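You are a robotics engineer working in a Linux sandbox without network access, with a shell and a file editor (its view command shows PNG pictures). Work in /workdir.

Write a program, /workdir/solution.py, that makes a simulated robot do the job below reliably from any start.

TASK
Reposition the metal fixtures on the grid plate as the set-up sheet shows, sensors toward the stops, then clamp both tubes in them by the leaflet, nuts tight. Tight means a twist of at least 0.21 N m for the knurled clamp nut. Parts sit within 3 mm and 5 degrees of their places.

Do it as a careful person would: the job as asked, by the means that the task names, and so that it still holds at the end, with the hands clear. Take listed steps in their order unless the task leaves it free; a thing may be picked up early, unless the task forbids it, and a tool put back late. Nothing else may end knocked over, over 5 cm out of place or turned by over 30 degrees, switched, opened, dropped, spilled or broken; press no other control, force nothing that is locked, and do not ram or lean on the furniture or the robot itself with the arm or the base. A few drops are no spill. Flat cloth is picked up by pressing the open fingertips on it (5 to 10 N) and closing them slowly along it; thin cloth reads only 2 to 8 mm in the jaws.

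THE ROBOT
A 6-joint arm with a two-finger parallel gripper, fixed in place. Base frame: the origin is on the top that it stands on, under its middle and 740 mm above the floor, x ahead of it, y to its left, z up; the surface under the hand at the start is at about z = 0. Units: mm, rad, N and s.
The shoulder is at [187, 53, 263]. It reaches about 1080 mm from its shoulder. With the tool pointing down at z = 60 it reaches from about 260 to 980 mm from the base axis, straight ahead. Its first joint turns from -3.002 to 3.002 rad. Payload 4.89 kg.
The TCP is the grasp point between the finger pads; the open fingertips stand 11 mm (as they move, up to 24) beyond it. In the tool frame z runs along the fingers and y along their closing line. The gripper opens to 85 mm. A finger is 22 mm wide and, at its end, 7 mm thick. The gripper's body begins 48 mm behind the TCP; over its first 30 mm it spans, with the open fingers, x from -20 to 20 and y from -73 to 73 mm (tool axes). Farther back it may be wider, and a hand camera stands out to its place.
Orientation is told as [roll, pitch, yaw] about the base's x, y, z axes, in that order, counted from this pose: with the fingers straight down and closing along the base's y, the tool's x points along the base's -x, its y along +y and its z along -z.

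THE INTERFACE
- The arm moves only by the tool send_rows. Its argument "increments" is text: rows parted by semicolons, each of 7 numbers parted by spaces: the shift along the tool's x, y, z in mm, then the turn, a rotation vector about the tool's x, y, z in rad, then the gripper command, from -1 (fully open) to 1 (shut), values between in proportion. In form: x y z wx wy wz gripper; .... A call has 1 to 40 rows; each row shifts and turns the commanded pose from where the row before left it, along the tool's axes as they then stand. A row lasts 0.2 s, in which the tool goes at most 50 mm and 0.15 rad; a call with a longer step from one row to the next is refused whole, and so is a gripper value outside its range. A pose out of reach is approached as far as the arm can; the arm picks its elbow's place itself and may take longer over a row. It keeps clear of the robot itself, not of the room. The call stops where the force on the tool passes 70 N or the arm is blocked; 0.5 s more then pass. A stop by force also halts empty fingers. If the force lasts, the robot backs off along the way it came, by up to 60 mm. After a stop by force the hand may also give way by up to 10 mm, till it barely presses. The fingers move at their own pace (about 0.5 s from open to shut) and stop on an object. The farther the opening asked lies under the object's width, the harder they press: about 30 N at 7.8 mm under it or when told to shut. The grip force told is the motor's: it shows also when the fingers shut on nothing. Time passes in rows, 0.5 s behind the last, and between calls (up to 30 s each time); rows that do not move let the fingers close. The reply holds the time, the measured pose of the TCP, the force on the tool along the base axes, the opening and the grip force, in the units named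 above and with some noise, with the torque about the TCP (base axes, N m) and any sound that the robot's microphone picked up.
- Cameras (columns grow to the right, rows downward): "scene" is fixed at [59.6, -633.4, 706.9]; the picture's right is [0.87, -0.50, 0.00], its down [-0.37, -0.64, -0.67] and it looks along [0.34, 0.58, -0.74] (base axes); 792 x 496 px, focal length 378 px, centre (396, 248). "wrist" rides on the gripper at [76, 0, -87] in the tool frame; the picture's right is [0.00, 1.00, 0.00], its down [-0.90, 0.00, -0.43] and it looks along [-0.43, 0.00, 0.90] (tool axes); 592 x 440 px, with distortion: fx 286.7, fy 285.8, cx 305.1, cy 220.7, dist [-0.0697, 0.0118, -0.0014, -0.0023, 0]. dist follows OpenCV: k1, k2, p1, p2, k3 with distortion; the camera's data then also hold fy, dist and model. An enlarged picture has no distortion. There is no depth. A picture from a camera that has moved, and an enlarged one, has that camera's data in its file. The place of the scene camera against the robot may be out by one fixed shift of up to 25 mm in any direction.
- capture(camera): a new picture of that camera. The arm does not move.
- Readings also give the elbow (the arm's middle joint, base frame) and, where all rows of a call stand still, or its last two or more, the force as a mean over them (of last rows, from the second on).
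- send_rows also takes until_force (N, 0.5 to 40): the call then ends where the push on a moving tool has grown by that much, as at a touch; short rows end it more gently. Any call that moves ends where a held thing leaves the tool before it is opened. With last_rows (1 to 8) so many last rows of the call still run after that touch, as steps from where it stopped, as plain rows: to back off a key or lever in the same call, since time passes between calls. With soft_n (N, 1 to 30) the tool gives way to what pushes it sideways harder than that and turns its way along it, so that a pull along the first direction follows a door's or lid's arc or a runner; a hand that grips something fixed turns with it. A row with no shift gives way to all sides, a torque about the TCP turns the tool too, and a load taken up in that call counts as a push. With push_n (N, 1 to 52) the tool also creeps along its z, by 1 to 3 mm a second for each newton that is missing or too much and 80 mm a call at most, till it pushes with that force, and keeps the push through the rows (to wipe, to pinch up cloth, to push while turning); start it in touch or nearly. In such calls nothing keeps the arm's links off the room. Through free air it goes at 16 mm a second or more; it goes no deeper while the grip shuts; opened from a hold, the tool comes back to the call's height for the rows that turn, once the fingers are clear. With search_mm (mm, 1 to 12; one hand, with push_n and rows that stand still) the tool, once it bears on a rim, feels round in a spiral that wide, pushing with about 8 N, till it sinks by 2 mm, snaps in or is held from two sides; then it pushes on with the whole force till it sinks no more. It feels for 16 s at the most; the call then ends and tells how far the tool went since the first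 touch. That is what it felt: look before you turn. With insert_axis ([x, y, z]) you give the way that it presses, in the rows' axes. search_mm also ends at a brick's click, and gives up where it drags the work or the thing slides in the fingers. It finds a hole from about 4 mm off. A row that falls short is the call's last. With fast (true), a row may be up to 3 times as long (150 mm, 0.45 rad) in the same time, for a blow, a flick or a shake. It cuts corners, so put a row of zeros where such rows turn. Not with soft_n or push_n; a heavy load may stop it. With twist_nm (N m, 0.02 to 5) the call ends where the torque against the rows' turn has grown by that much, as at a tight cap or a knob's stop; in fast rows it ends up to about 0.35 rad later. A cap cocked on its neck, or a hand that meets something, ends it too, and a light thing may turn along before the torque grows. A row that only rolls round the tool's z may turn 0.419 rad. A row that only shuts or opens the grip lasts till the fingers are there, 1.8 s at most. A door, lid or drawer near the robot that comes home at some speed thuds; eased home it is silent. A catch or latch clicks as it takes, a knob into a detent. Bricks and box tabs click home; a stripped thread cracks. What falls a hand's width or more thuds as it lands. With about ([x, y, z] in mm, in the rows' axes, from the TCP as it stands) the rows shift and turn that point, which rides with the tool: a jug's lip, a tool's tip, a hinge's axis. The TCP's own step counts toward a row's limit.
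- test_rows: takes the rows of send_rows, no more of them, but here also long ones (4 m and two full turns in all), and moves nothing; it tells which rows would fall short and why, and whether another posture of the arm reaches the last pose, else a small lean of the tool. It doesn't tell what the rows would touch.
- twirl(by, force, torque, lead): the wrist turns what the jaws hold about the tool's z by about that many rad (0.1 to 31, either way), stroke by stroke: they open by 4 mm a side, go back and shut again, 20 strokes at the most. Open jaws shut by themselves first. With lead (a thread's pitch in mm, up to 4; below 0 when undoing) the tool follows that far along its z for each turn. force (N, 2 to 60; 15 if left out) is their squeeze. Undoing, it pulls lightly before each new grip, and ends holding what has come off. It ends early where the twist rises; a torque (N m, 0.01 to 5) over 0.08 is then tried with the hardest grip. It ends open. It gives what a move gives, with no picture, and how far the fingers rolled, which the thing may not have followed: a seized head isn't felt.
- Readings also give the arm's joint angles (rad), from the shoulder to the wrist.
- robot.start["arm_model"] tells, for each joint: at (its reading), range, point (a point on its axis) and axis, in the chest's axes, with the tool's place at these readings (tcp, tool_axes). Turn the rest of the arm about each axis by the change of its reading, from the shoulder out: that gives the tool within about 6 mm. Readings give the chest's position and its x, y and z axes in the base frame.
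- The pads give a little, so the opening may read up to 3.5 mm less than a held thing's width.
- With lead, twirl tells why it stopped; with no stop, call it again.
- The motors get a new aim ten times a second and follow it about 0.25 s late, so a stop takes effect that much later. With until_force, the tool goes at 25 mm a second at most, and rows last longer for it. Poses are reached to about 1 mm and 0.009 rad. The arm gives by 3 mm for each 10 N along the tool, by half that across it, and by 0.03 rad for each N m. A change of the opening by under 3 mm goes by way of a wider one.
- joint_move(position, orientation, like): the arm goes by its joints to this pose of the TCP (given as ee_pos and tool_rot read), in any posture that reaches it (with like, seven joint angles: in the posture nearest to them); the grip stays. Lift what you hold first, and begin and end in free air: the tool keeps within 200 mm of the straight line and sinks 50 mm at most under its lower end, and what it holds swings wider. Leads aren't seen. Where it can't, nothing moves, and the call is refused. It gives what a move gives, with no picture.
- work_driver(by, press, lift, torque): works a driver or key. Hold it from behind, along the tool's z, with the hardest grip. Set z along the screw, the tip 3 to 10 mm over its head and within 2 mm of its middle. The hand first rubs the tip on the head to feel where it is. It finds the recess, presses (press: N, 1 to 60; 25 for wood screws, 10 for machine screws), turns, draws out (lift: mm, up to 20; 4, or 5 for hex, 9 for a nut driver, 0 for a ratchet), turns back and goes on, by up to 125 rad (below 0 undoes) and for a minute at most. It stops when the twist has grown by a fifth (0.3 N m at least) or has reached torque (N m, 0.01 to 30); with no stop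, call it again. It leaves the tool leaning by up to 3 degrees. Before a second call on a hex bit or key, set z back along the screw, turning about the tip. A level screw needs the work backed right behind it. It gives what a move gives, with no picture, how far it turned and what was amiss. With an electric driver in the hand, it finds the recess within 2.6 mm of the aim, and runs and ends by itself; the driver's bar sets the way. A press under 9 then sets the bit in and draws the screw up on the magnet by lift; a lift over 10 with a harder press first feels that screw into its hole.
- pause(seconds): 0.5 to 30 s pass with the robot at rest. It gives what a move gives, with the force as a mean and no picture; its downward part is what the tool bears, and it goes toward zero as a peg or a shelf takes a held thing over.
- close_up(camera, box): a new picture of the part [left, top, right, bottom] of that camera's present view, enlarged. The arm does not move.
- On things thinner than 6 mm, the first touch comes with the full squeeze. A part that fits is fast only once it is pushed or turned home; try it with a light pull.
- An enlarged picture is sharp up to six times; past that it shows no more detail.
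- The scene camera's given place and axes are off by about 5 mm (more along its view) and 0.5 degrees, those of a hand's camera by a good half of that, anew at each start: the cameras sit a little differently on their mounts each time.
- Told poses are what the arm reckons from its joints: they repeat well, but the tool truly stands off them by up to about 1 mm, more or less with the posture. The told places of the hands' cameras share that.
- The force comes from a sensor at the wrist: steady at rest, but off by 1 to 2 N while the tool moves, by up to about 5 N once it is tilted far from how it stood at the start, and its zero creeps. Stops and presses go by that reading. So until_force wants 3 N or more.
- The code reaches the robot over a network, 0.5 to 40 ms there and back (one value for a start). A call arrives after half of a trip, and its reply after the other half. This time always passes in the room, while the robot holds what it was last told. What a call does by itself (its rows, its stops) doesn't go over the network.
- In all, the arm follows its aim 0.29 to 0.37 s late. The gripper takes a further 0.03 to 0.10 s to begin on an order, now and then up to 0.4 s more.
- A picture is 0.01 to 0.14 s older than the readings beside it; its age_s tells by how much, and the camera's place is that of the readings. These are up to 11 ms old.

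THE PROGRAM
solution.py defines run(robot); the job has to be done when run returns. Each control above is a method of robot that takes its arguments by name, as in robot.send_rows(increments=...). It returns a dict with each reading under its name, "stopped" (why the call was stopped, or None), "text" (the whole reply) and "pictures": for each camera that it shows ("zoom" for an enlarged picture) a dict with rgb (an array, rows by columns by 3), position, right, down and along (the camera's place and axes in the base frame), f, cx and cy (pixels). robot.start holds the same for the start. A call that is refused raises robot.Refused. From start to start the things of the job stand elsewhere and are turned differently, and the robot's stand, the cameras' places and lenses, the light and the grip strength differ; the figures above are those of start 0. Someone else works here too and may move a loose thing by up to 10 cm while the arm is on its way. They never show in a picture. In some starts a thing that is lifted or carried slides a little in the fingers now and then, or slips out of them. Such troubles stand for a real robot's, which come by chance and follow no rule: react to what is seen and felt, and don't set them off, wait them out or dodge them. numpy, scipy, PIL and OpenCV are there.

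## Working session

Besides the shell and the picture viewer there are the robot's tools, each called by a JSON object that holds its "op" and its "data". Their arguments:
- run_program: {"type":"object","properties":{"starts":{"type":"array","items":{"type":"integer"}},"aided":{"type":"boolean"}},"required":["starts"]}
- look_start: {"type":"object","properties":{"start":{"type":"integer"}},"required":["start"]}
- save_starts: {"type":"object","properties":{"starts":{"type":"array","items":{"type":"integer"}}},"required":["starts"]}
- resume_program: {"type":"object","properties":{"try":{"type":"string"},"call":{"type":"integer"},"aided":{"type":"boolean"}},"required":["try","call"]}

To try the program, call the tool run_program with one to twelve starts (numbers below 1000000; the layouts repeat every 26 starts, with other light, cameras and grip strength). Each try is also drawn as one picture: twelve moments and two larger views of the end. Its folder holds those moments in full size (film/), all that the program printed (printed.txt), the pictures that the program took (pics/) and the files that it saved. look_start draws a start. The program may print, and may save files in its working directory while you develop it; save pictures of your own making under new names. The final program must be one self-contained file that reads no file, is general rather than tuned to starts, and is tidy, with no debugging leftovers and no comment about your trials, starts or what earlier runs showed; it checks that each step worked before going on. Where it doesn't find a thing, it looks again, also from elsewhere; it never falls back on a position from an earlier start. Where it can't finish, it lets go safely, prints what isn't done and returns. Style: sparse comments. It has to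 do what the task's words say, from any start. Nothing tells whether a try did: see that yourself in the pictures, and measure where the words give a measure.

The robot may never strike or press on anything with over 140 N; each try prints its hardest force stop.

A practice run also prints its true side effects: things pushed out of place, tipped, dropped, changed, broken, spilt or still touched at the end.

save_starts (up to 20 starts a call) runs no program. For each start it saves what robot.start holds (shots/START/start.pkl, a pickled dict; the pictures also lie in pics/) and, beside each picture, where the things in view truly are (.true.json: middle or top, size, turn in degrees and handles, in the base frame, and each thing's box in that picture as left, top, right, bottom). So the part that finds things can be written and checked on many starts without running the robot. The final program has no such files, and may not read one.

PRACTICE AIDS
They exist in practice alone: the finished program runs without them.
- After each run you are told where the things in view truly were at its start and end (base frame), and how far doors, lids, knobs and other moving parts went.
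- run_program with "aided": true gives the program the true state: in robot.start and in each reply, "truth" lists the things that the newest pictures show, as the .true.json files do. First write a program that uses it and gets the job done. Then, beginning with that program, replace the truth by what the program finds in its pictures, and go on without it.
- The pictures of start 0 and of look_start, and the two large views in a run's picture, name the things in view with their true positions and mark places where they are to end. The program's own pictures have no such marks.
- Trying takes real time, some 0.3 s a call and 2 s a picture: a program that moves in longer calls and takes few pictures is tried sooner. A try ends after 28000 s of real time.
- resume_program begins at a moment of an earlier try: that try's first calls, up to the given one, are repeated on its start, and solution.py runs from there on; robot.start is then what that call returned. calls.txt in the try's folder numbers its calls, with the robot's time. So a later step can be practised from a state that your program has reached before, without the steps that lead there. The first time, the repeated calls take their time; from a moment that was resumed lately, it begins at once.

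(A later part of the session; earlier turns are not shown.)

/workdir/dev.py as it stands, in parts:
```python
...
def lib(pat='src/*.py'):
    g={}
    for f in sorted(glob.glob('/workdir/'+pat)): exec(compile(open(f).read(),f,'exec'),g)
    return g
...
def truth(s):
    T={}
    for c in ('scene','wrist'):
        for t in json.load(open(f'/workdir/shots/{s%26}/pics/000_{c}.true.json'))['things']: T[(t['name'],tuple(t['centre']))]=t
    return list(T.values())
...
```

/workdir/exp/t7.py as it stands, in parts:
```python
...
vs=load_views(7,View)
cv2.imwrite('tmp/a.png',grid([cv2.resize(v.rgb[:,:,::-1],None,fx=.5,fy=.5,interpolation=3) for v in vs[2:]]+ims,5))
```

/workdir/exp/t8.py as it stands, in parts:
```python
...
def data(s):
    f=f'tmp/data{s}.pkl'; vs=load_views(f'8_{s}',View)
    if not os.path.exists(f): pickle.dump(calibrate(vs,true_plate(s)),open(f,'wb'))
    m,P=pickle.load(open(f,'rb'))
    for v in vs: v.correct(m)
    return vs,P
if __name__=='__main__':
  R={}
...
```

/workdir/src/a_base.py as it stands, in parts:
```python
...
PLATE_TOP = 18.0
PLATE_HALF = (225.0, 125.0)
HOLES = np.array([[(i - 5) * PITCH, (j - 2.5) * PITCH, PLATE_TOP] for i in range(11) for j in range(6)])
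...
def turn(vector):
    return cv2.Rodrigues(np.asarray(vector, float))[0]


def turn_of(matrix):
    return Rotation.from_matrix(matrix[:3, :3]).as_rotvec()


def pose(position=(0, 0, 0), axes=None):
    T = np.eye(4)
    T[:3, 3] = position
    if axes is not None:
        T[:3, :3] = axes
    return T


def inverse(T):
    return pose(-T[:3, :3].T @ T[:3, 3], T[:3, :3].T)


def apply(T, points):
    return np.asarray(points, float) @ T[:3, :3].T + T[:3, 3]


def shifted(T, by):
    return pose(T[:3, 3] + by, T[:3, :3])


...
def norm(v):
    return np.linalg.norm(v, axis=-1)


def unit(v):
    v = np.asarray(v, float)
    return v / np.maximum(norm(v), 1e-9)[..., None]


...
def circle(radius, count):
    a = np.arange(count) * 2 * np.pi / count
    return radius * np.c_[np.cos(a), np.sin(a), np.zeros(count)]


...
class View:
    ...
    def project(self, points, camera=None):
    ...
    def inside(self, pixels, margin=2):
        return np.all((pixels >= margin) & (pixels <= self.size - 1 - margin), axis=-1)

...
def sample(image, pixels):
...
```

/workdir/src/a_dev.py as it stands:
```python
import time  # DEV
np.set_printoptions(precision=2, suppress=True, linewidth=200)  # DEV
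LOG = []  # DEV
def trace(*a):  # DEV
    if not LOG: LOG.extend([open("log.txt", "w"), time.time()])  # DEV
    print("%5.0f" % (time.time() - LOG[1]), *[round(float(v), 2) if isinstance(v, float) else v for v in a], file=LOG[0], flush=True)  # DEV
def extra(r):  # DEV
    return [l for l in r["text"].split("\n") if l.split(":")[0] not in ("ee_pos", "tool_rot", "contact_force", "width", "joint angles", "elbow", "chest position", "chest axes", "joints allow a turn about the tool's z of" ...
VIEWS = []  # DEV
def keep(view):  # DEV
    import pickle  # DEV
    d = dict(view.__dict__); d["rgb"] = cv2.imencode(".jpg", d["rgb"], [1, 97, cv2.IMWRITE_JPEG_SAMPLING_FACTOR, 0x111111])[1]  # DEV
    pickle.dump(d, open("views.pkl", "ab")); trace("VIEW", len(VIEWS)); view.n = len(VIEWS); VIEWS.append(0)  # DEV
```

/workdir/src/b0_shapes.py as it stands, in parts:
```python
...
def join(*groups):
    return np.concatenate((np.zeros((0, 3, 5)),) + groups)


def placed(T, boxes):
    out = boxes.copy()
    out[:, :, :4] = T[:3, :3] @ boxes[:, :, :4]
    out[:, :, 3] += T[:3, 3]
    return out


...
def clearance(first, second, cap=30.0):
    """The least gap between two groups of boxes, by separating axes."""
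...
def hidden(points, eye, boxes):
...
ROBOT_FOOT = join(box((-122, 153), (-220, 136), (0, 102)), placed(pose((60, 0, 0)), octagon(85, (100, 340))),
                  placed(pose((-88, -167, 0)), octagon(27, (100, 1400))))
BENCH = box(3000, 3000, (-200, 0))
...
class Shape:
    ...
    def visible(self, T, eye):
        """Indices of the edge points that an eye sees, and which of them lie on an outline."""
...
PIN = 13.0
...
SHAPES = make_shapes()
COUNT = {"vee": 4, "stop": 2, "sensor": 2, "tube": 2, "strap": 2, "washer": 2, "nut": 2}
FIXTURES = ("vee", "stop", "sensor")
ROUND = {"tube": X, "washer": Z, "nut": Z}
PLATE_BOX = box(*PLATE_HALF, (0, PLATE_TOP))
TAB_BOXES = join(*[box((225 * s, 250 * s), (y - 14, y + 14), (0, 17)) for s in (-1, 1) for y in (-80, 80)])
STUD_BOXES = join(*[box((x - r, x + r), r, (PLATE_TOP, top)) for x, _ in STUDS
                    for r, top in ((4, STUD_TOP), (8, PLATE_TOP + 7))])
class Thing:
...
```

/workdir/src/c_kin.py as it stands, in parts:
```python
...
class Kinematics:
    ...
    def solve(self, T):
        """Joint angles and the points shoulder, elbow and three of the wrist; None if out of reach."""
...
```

```bash
cd /workdir && cat > src/e_find.py <<'E'
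# ---------------------------------------------------------------- finding things in pictures

CONTRAST = np.array([[1 / 3, 1 / 3, 1 / 3], [2.0, -2.0, 0.0], [0.0, -2.0, 2.0]], np.float32)


def ramp(value, low, high):
    return np.clip((value - low) / (high - low), 0, 1)


def plate_colour(views, plate):
    spots = apply(plate, HOLES[(HOLES[:, 0] < 200) & (HOLES[:, 1] < 100)] + (20, 20, 0))
    values = [sample(v.rgb, pixels)[v.inside(pixels)] for v in views for pixels in [v.project(spots)]]
    return np.median(np.vstack(values), 0).astype(np.float32)


def layers(view, kind, blur=0.7):
    """The picture relative to the plate's grey, and as a fourth layer how much it has the colour of a kind."""
    if getattr(view, "layer_kind", None) != kind:
        plain = (view.rgb.astype(np.float32) + 4) / (view.grey + 4)
        logs = np.log(cv2.GaussianBlur(plain, (0, 0), 0.8))
        red, blue, light = logs[..., 0] - logs[..., 1], logs[..., 2] - logs[..., 1], logs[..., 1]
        glare = ramp(view.rgb.max(2).astype(np.float32), 235, 250)
        neutral = ramp(np.hypot(red, blue), 0.16, 0.06)
        if kind == "vee":
            around = np.maximum(cv2.blur(np.maximum(light, 0), (91, 91)), 0)
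            match = neutral * ramp(light - around, -0.3, -0.6)
        elif kind == "stop":
            match = ramp(red, 0.1, 0.45) * ramp(blue, -0.2, -0.45)
        elif kind == "sensor":
            match = ramp(blue - red, 0.2, 0.7)
        elif kind == "nut":
            match = ramp(red + blue, 0.15, 0.55) * ramp(red, 0.1, 0.3)
        elif kind == "strap":
            match = np.maximum(ramp(0.4 * red - blue, 0.09, 0.2), glare) * ramp(red, 0.22, 0.12)
        elif kind == "card":
            match = ramp(light, 0.15, 0.4) * ramp(red, -0.14, -0.06)
        else:
            match = np.maximum(neutral, glare) * ramp(light, -0.8, -0.5)
        view.layer_kind, view.layer_cache = kind, {0: np.dstack([plain, match])}
    if blur not in view.layer_cache:
        view.layer_cache[blur] = cv2.GaussianBlur(view.layer_cache[0], (0, 0), blur)
    return view.layer_cache[blur]


def edge_points(shape, T, eye, screens=None):
    """Visible edge points, the outward direction across each, its length and whether it bounds the colour."""
    index, outline = shape.visible(T, eye)
    local = shape.points[index]
    n1, n2 = shape.normal1[index], shape.normal2[index]
    across = unit(np.cross(shape.along[index], apply(inverse(T), eye) - local))
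    across *= np.where((across * (n1 + n2)).sum(1) < 0, -1, 1)[:, None]
    coloured = outline & (shape.owner[index] < len(shape.solids))
    cut = np.maximum(np.abs((across * n1).sum(1)) + np.abs((across * n2).sum(1)) - 1, 0)
    points = apply(T, local - across * (shape.rounding * cut * coloured * shape.sharp[index])[:, None])
    weight = shape.length[index] * np.where(coloured | (shape.owner[index] < 0), 1.0, 0.4)
    keep = np.ones(len(points), bool) if screens is None else ~hidden(points + 2 * unit(eye - points), eye, screens)
    return points[keep], across[keep] @ T[:3, :3].T, weight[keep], coloured[keep]


def edge_offsets(view, kind, T, screens, span):
    """For the edges of a shape: how far from each the picture has its edge, and how clear that is."""
    points, across, weight, coloured = edge_points(SHAPES[kind], T, view.eye, join(screens, view.hand))
    keep = view.inside(view.project(points), 4)
    points, across, weight, coloured = points[keep], across[keep], weight[keep], coloured[keep]
    if len(points) < 6:
        return None
    scale = view.scale(points.mean(0))
    step = max(span / 10, 0.4 / scale)
    shifts = np.arange(-13, 14) * step
    start = view.project(points)
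    normal = view.project(points + across) - start
    tangent = normal[:, ::-1] * (1, -1)
    pixels = (start[:, None, None] + normal[:, None, None] * shifts[:, None, None]
              + tangent[:, None, None] * np.array([-1.0, 0.0, 1.0])[:, None])
    blur = 0.7 if step * scale < 1.2 else 1.5 if step * scale < 2.5 else 3.0
    profile = sample(layers(view, kind, blur), pixels).mean(2)
    change = profile[:, 4:] - profile[:, :-4]
    strength = norm(change[..., :3] @ CONTRAST.T) / (profile[..., :3].mean((1, 2))[:, None] + 0.15)
    strength = np.sqrt(strength + 0.01) - 0.1 - 0.8 * change[..., 3] * coloured[:, None]
    rated = strength[:, 1:-1] * np.exp(-0.5 * (shifts[3:-3] / max(span, 1.5 / scale)) ** 2)
    peak = (strength[:, 1:-1] >= strength[:, :-2]) & (strength[:, 1:-1] >= strength[:, 2:])
    best = np.where(peak, rated, -1).argmax(1) + 1
    before, at, after = (strength[np.arange(len(best)), best + k] for k in (-1, 0, 1))
    offset = shifts[best + 2] + step * np.clip(0.5 * (after - before) / (2 * at - before - after + 1e-6), -1, 1)
    clear = ramp(at, 0.08, 0.3) * peak.any(1)
    inner = sample(layers(view, kind), start - normal * 2.5)[:, 3]
    return points, across, weight, offset, clear, np.where(coloured, inner, np.nan), np.full(len(points), scale)


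def all_offsets(views, kind, T, screens, span):
    found = [f for f in (edge_offsets(v, kind, T, screens, span) for v in views) if f is not None]
    return [np.concatenate(column) for column in zip(*found)]


def refine(views, kind, T, screens, spans=(5.0, 3.5, 2.5, 1.5, 1.0), loose=(20, 20, 3, 0.1, 0.1, 0.5), frame=None):
    """Moves a pose onto the edges in the views. loose: how far it is expected off, in the frame's axes."""
    shape, first = SHAPES[kind], T
    axes = np.eye(3) if frame is None else frame[:3, :3]
    prior = np.kron(np.eye(2), axes.T) / np.array(loose)[:, None]
    for span in spans:
        found = all_offsets(views, kind, T, screens, span)
        if not found:
            break
        points, across, weight, offset, clear, _, scale = found
        middle = apply(T, shape.middle)
        slope = np.c_[across, np.cross(points - middle, across)]
        moved = np.r_[middle - apply(first, shape.middle), turn_of(T @ inverse(first))]
        noise = 0.1 + 0.3 / scale
        step = np.zeros(6)
        for tolerance in (1.0, 0.5, 0.3, 0.3):
            w = clear * weight / 15 / noise ** 2 / (1 + ((offset - slope @ step) / (noise + 0.4 * tolerance * span)) ** 2)
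            step = np.linalg.solve(slope.T @ (slope * w[:, None]) + prior.T @ prior,
                                   slope.T @ (w * offset) - prior.T @ prior @ moved)
        T = shifted(pose(axes=turn(step[3:])) @ shifted(T, -middle), middle + step[:3])
    return T


def agreement(views, kind, T, screens):
    """0 to 1: how well edges and colour bear a pose out; and the length of edge that this rests on."""
    found = all_offsets(views, kind, T, screens, 1.5)
    if not found or np.isnan(found[5]).all():
        return 0.0, 0.0
    _, _, weight, offset, clear, inner, scale = found
    edges = np.average(clear * np.exp(-0.5 * (offset / (0.5 + 0.5 / scale)) ** 2), weights=weight)
    return edges * ramp(np.nanmean(inner), 0.05, 0.6), weight.sum()


def level_grid(middle, half, step):
    ticks = np.arange(-half, half + step / 2, step)
    return middle + np.stack([*np.meshgrid(ticks, ticks), np.zeros((len(ticks),) * 2)], -1)


def evidence(view, kind, middle, cells, cell):
    """Maps on a level through the middle: 16 directions of edge, then 16 of edge with the kind's colour inside."""
    grid = level_grid(middle, cells * cell, cell / 2)
    pixels = view.project(grid)
    patch = sample(layers(view, kind, 0.7 if view.scale(middle) * cell < 4 else 1.5), pixels)
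    valid = cv2.erode(view.inside(pixels).astype(np.float32), np.ones((5, 5)))
    feature = np.log(patch[..., :3] + 0.05) @ CONTRAST.T
    gx, gy = (cv2.Sobel(feature, -1, *d, scale=0.25) for d in ((1, 0), (0, 1)))
    xx, yy, xy = (gx * gx).sum(2), (gy * gy).sum(2), (gx * gy).sum(2)
    amount = ramp(np.sqrt(xx + yy), 0.04, 0.25) * valid / (xx + yy + 1e-6)
    colour = cv2.GaussianBlur(patch[..., 3], (0, 0), 2.0)
    cx, cy = (cv2.Sobel(colour, -1, *d, scale=0.7) * valid for d in ((1, 0), (0, 1)))
    plain, tinted = [], []
    for a in np.arange(16) * np.pi / 8:
        if len(plain) < 8:
            edge = np.maximum((np.cos(2 * a) * (xx - yy) + np.sin(2 * a) * 2 * xy - 0.5 * (xx + yy)) * 2 * amount, 0)
            plain.append(cv2.GaussianBlur(cv2.dilate(edge.astype(np.float32), np.ones((3, 3))), (0, 0), 1.2)[::2, ::2])
        else:
            plain.append(plain[-8])
        tinted.append(0.5 * plain[-1] - 0.5 * (np.cos(a) * cx + np.sin(a) * cy)[::2, ::2])
    return np.array(plain + tinted, np.float32), valid[::2, ::2]


def guesses(views, kind, spot, levels, window, count):
    """The resting poses within a window about a spot that match the views best."""
    shape = SHAPES[kind]
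    cell = 5.0 if kind == "card" else 2.0
    inner = int(window / cell)
    cells = inner + int(1.3 * shape.radius / cell) + 3
    found, maps = [], {}
    for number, rest in enumerate(shape.rests):
        upright = kind in ROUND and abs(rest[2, :3] @ ROUND[kind]) > 0.99
        twofold = any(abs((rest @ s @ inverse(rest))[2, 2] - 1) < 1e-3 for s in shape.symmetry[1:])
        yaws = [0.0] if upright else np.arange(0, np.pi * (1 if twofold else 2), 3.2 * cell / shape.radius)
        for level in levels:
            if level == PLATE_TOP and kind in FIXTURES and number == 0:
                level -= PIN
            middle = np.r_[spot[:2], level + apply(rest, shape.middle)[2]]
            plane = np.r_[spot[:2], 20 * round(middle[2] / 20)]
            if plane[2] not in maps:
                maps[plane[2]] = [[np.lib.stride_tricks.sliding_window_view(m, (2 * inner + 1,) * 2, (-2, -1))
                                   for m in evidence(v, kind, plane, cells, cell)] for v in views]
            for yaw in yaws:
                axes = turn(Z * yaw) @ rest[:3, :3]
                T = pose(middle - axes @ shape.middle, axes)
                total, seen, full = 0.0, 0.0, 0.0
                for view, (windows, valid) in zip(views, maps[plane[2]]):
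                    points, across, weight, coloured = edge_points(shape, T, view.eye)
                    pick = np.searchsorted(np.cumsum(weight), (np.arange(48) + 0.5) * weight.sum() / 48)
                    ray = points[pick] - view.eye
                    flat = view.eye + ray * ((plane[2] - view.eye[2]) / ray[:, 2:]) - plane
                    col, row = np.clip(np.round(flat[:, :2] / cell) + cells - inner, 0, 2 * (cells - inner)).astype(int).T
                    direction = np.round(np.arctan2(across[pick, 1], across[pick, 0]) * 8 / np.pi).astype(int) % 16
                    total = total + windows[direction + 16 * coloured[pick], row, col].sum(0)
                    seen = seen + 4 * valid[row[::4], col[::4]].sum(0)
                    full += 48
                score = total / (0.85 * seen + 0.15 * full + 6)
                for _ in range(2):
                    row, col = np.unravel_index(score.argmax(), score.shape)
                    found.append((score[row, col], shifted(T, cell * np.array([col - inner, row - inner, 0]))))
                    score[max(row - 10, 0):row + 11, max(col - 10, 0):col + 11] = -1
    found.sort(key=lambda item: -item[0])
    best = []
    for score, T in found:
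        if score < max(0.25, 0.65 * found[0][0]) or len(best) == count:
            break
        if all(distance(kind, T, other) > 3 * cell + 0.1 * shape.radius for _, other in best):
            best.append((score, T))
    return best


def distance(kind, first, second):
    """How far the ends of a thing lie apart in two poses, its symmetry taken into account."""
    shape = SHAPES[kind]
    marks = np.array([ROUND[kind], -ROUND[kind]]) if kind in ROUND else np.vstack([np.eye(3), -np.eye(3)])
    marks = shape.middle + marks * shape.radius
    return min(norm(apply(first @ s, marks) - apply(second, marks)).max() for s in shape.symmetry)


def showing(views, spot, count):
    """The views that show a spot best."""
    def rating(view):
        pixel = view.project(spot)
        room = min(pixel.min(), (view.size - pixel).min()) / view.scale(spot)
        return -1 if hidden(spot[None], view.eye, view.hand)[0] else min(room + 20, 90) * min(view.scale(spot), 1.5)
    return sorted((v for v in views if rating(v) > 0), key=rating, reverse=True)[:count]


def colour_spots(views, kind, grid, allowed, step, window):
    """Middles of windows that together cover all places with the colour of a kind."""
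    total, seen = np.zeros((2,) + allowed.shape, np.float32)
    for view in views:
        pixels = view.project(grid)
        valid = view.inside(pixels) & allowed
        valid[valid] = ~hidden(grid[valid], view.eye, view.hand)
        total += sample(layers(view, kind, 1.5), pixels)[..., 3] * valid
        seen += valid
    amount = cv2.GaussianBlur(total / np.maximum(seen, 1), (0, 0), 10 / step)
    spots = []
    while amount.max() > 0.15 and len(spots) < 60:
        spots.append(grid[np.unravel_index(amount.argmax(), amount.shape)])
        amount[np.abs(grid - spots[-1]).max(2) <= window - 5] = 0
    return spots


E
cat > src/e_world.py <<'E'
# ---------------------------------------------------------------- what is known about the bench

class Bench:
    def __init__(self, plate):
        self.plate = plate
        self.fixed = []
        self.parts = []

    def boxes(self, *without):
        things = [t.boxes for t in self.fixed + self.parts if t not in without]
        return join(BENCH, ROBOT_FOOT, placed(self.plate, join(PLATE_BOX, TAB_BOXES, STUD_BOXES)), *things)

    def of_kind(self, kind):
        return [t for t in self.fixed + self.parts if t.kind == kind]

    def levels(self, kind, spot, window):
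        x, y, _ = np.abs(apply(inverse(self.plate), spot))
        if kind in ("card", "rack"):
            return [0.0]
        levels = [0.0] if x > PLATE_HALF[0] - window or y > PLATE_HALF[1] - window else []
        if kind == "tube" or (x < PLATE_HALF[0] + window and y < PLATE_HALF[1] + window):
            levels.append(PLATE_TOP)
        return levels

    def search(self, views, kind, middle, half, count, without=()):
        """The likeliest poses of a kind in a square about the middle, as (agreement, pose)."""
        window, step = (120.0, 10.0) if kind == "card" else (50.0, 4.0)
        others = self.boxes(*without)
        grid = level_grid(np.r_[middle[:2], 30.0 if kind in FIXTURES else 12.0], half, step)
        allowed = ~hidden(grid.reshape(-1, 3), middle + Z * 1e5, join(
            ROBOT_FOOT[:1], *[t.boxes for t in self.of_kind("card") if kind != "card"])).reshape(grid.shape[:2])
        rough = []
        for spot in colour_spots(views, kind, grid, allowed, step, window):
            chosen = showing(views, spot, 5 if kind == "card" else 3)
            if chosen:
                rough += guesses(chosen, kind, spot, self.levels(kind, spot, window), window, 5)
        rough = [(score, T) for score, T in rough if clearance(Thing(kind, T).boxes, others) > -15]
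        found = []
        for s0, T in sorted(rough, key=lambda item: -item[0])[:8 + 6 * count]:
            chosen = showing(views, Thing(kind, T).middle * (1, 1, 0.3), 8 if kind == "card" else 4)
            loose = (20, 20, 0.1, 0.001, 0.001, 0.5) if kind in ("card", "rack") else (20, 20, 4, 0.15, 0.15, 0.5)
            T = refine(chosen, kind, T, others, loose=loose)
            score, length = agreement(chosen, kind, T, others)
            found.append((score * ramp(length / SHAPES[kind].radius, -6, 8), T))
            if DEBUG: print(kind, round(s0, 2), round(score, 2), round(found[-1][0], 2), round(length), Thing(kind, T).middle, T[2, :3])  # DEV
        best = []
        for score, T in sorted(found, key=lambda item: -item[0]):
            if len(best) < count and self.has_room(kind, T, join(others, *[Thing(kind, b).boxes for _, b in best])):
                best.append((score, T))
        return best

    @staticmethod
    def has_room(kind, T, others):
        boxes = Thing(kind, T).boxes
        return clearance(boxes[:-2] if kind in FIXTURES else boxes, others) > {"tube": -14, "card": -40}.get(kind, -3.5)


E
echo 'DEBUG = False  # DEV' >> src/a_dev.py
cat > exp/t9.py <<'E'
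from dev import *
import sys,time
G=lib(); globals().update(G)
from exp.t8 import data,S
def overlay(v,things,crop=None):
    im=v.rgb[:,:,::-1].copy()
    for t in things:
        for u in v.project(edge_points(t.shape,t.pose,v.eye)[0]):
            if abs(u).max()<3000: cv2.circle(im,(int(u[0]*16),int(u[1]*16)),10,(255,0,255),-1,cv2.LINE_AA,4)
    return im
def survey(s,kinds=('card','rack','stop','sensor','nut','vee','tube','strap','washer'),verbose=True):
    vs,P=data(s); vs=vs[:13]; g=plate_colour(vs,P)
    for v in vs: v.grey=g
    B=Bench(P); tr=truth(s); o=[]
    for k in kinds:
        t0=time.time(); n={'card':2,'rack':1}.get(k) or COUNT[k]
        G['DEBUG']=k in sys.argv
        r=B.search(vs,k,P[:3,3],680,n+1); e=[]
        for i,(sc,T) in enumerate(r):
            t=Thing(k,T); c=apply(T,(t.shape.corners.min(0)+t.shape.corners.max(0))/2)
            d=min([norm(c-x['centre']) for x in tr if k in x['name']],default=-1)
            e.append(('%.2f'%sc)+('/%.0f'%d if d>2.5 else '') if i<n else '(%.2f)'%sc)
            if i<n: (B.fixed if k in('card','rack') else B.parts).append(t)
        o.append(f'{k[:4]} '+' '.join(e)+' %.0fs'%(time.time()-t0))
    if verbose: print(s,' | '.join(o),flush=True)
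    pickle.dump((P,[(t.kind,t.pose) for t in B.fixed+B.parts]),open(f'tmp/bench{s}.pkl','wb'))
    return vs,B
if __name__=='__main__':
    for s in [int(a) for a in sys.argv[1:] if a.isdigit()] or S:
        vs,B=survey(s)
    cv2.imwrite('tmp/a.png',grid([overlay(vs[i],B.fixed+B.parts) for i in (0,4,5,7,8,11)],3))
E
./py exp/t9.py 17
```

```text
17 card  10s | rack 0.59 (0.42) 18s | stop 0.66 0.65 (0.11) 6s | sens 0.82 0.42/459 (0.32) 44s | nut 0.94 0.94 1s | vee 0.85 0.80 0.79 0.78 (0.49) 22s | tube 0.64/564 0.58/369 (0.57) 20s | stra 0.92 0.79 (0.15) 10s | wash 0.77/965 0.72/988 (0.61) 5s
```

View /workdir/tmp/a.png

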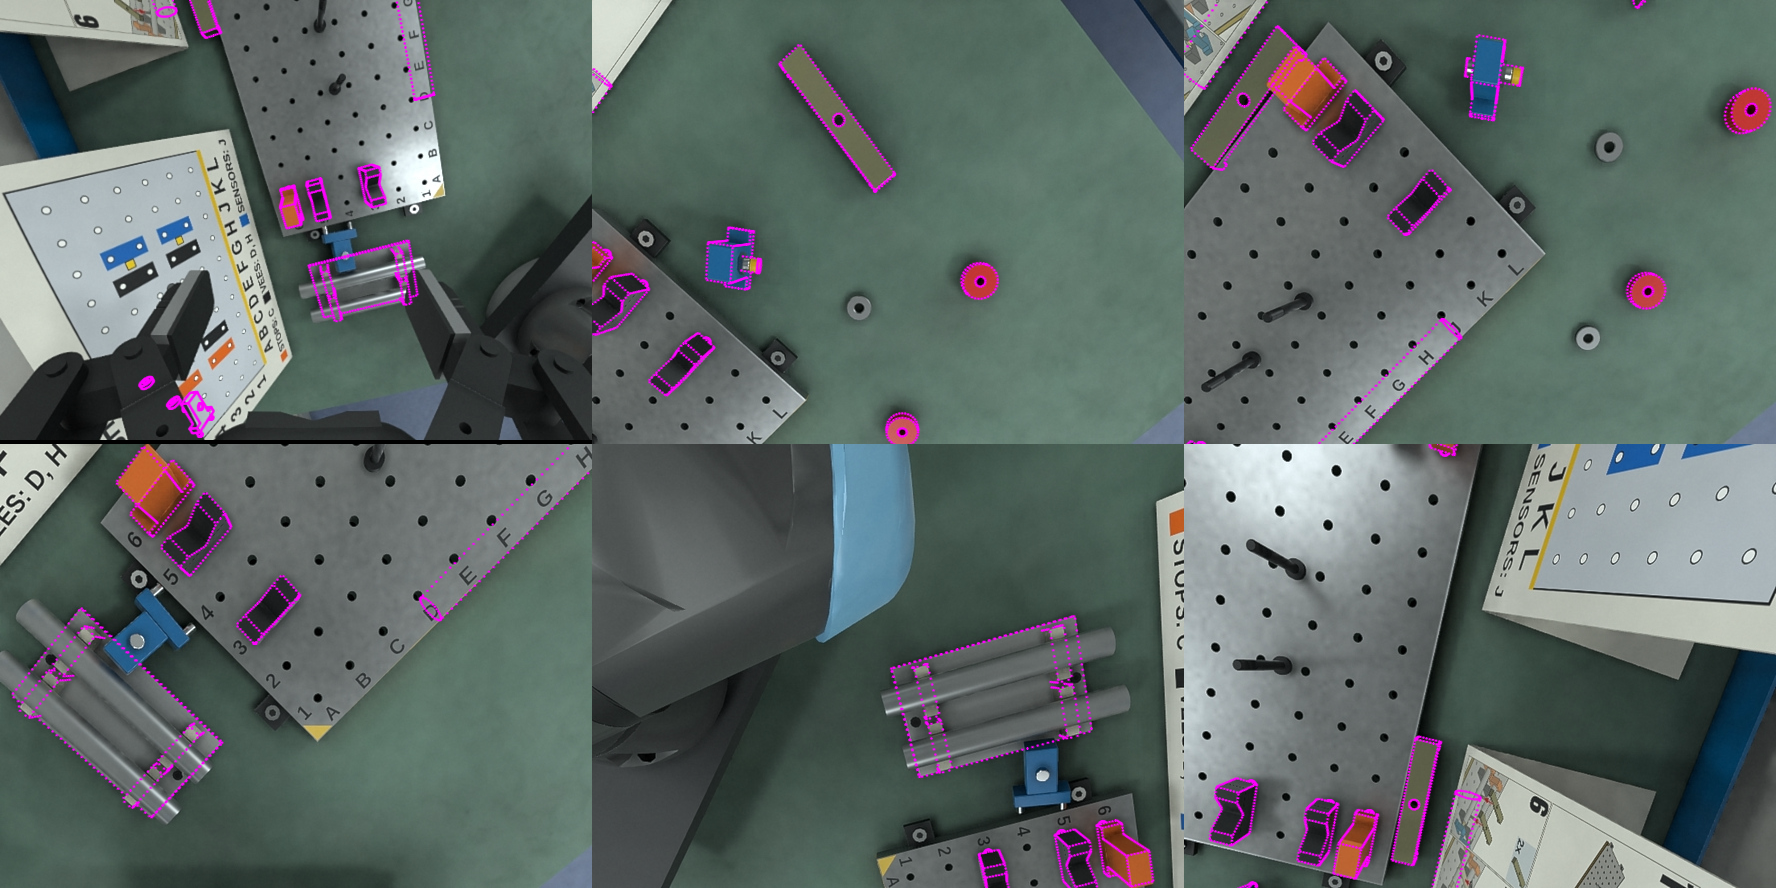

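```bash
cd /workdir && ls && wc -l src/*.py exp/*.py dev.py && nproc && free -g
```

```text
dev.py
exp
mont.py
pics
py
runs
shots
solution.py
src
start0
sub.py
tmp
  138 src/a_base.py
   14 src/a_dev.py
  218 src/b0_shapes.py
  114 src/b_plate.py
   89 src/c_kin.py
   99 src/d_arm.py
  237 src/e_find.py
   57 src/e_world.py
   59 src/f_eyes.py
   27 exp/arm0.py
   33 exp/base.py
   41 exp/job0.py
   17 exp/t1.py
    6 exp/t2.py
   34 exp/t3.py
   27 exp/t4.py
   23 exp/t5.py
   11 exp/t6.py
   11 exp/t7.py
   28 exp/t8.py
   31 exp/t9.py
   34 dev.py
 1348 total
2
               total        used        free      shared  buff/cache   available
Mem:               3           0           3           0           0           3
Swap:              0           0           0
```

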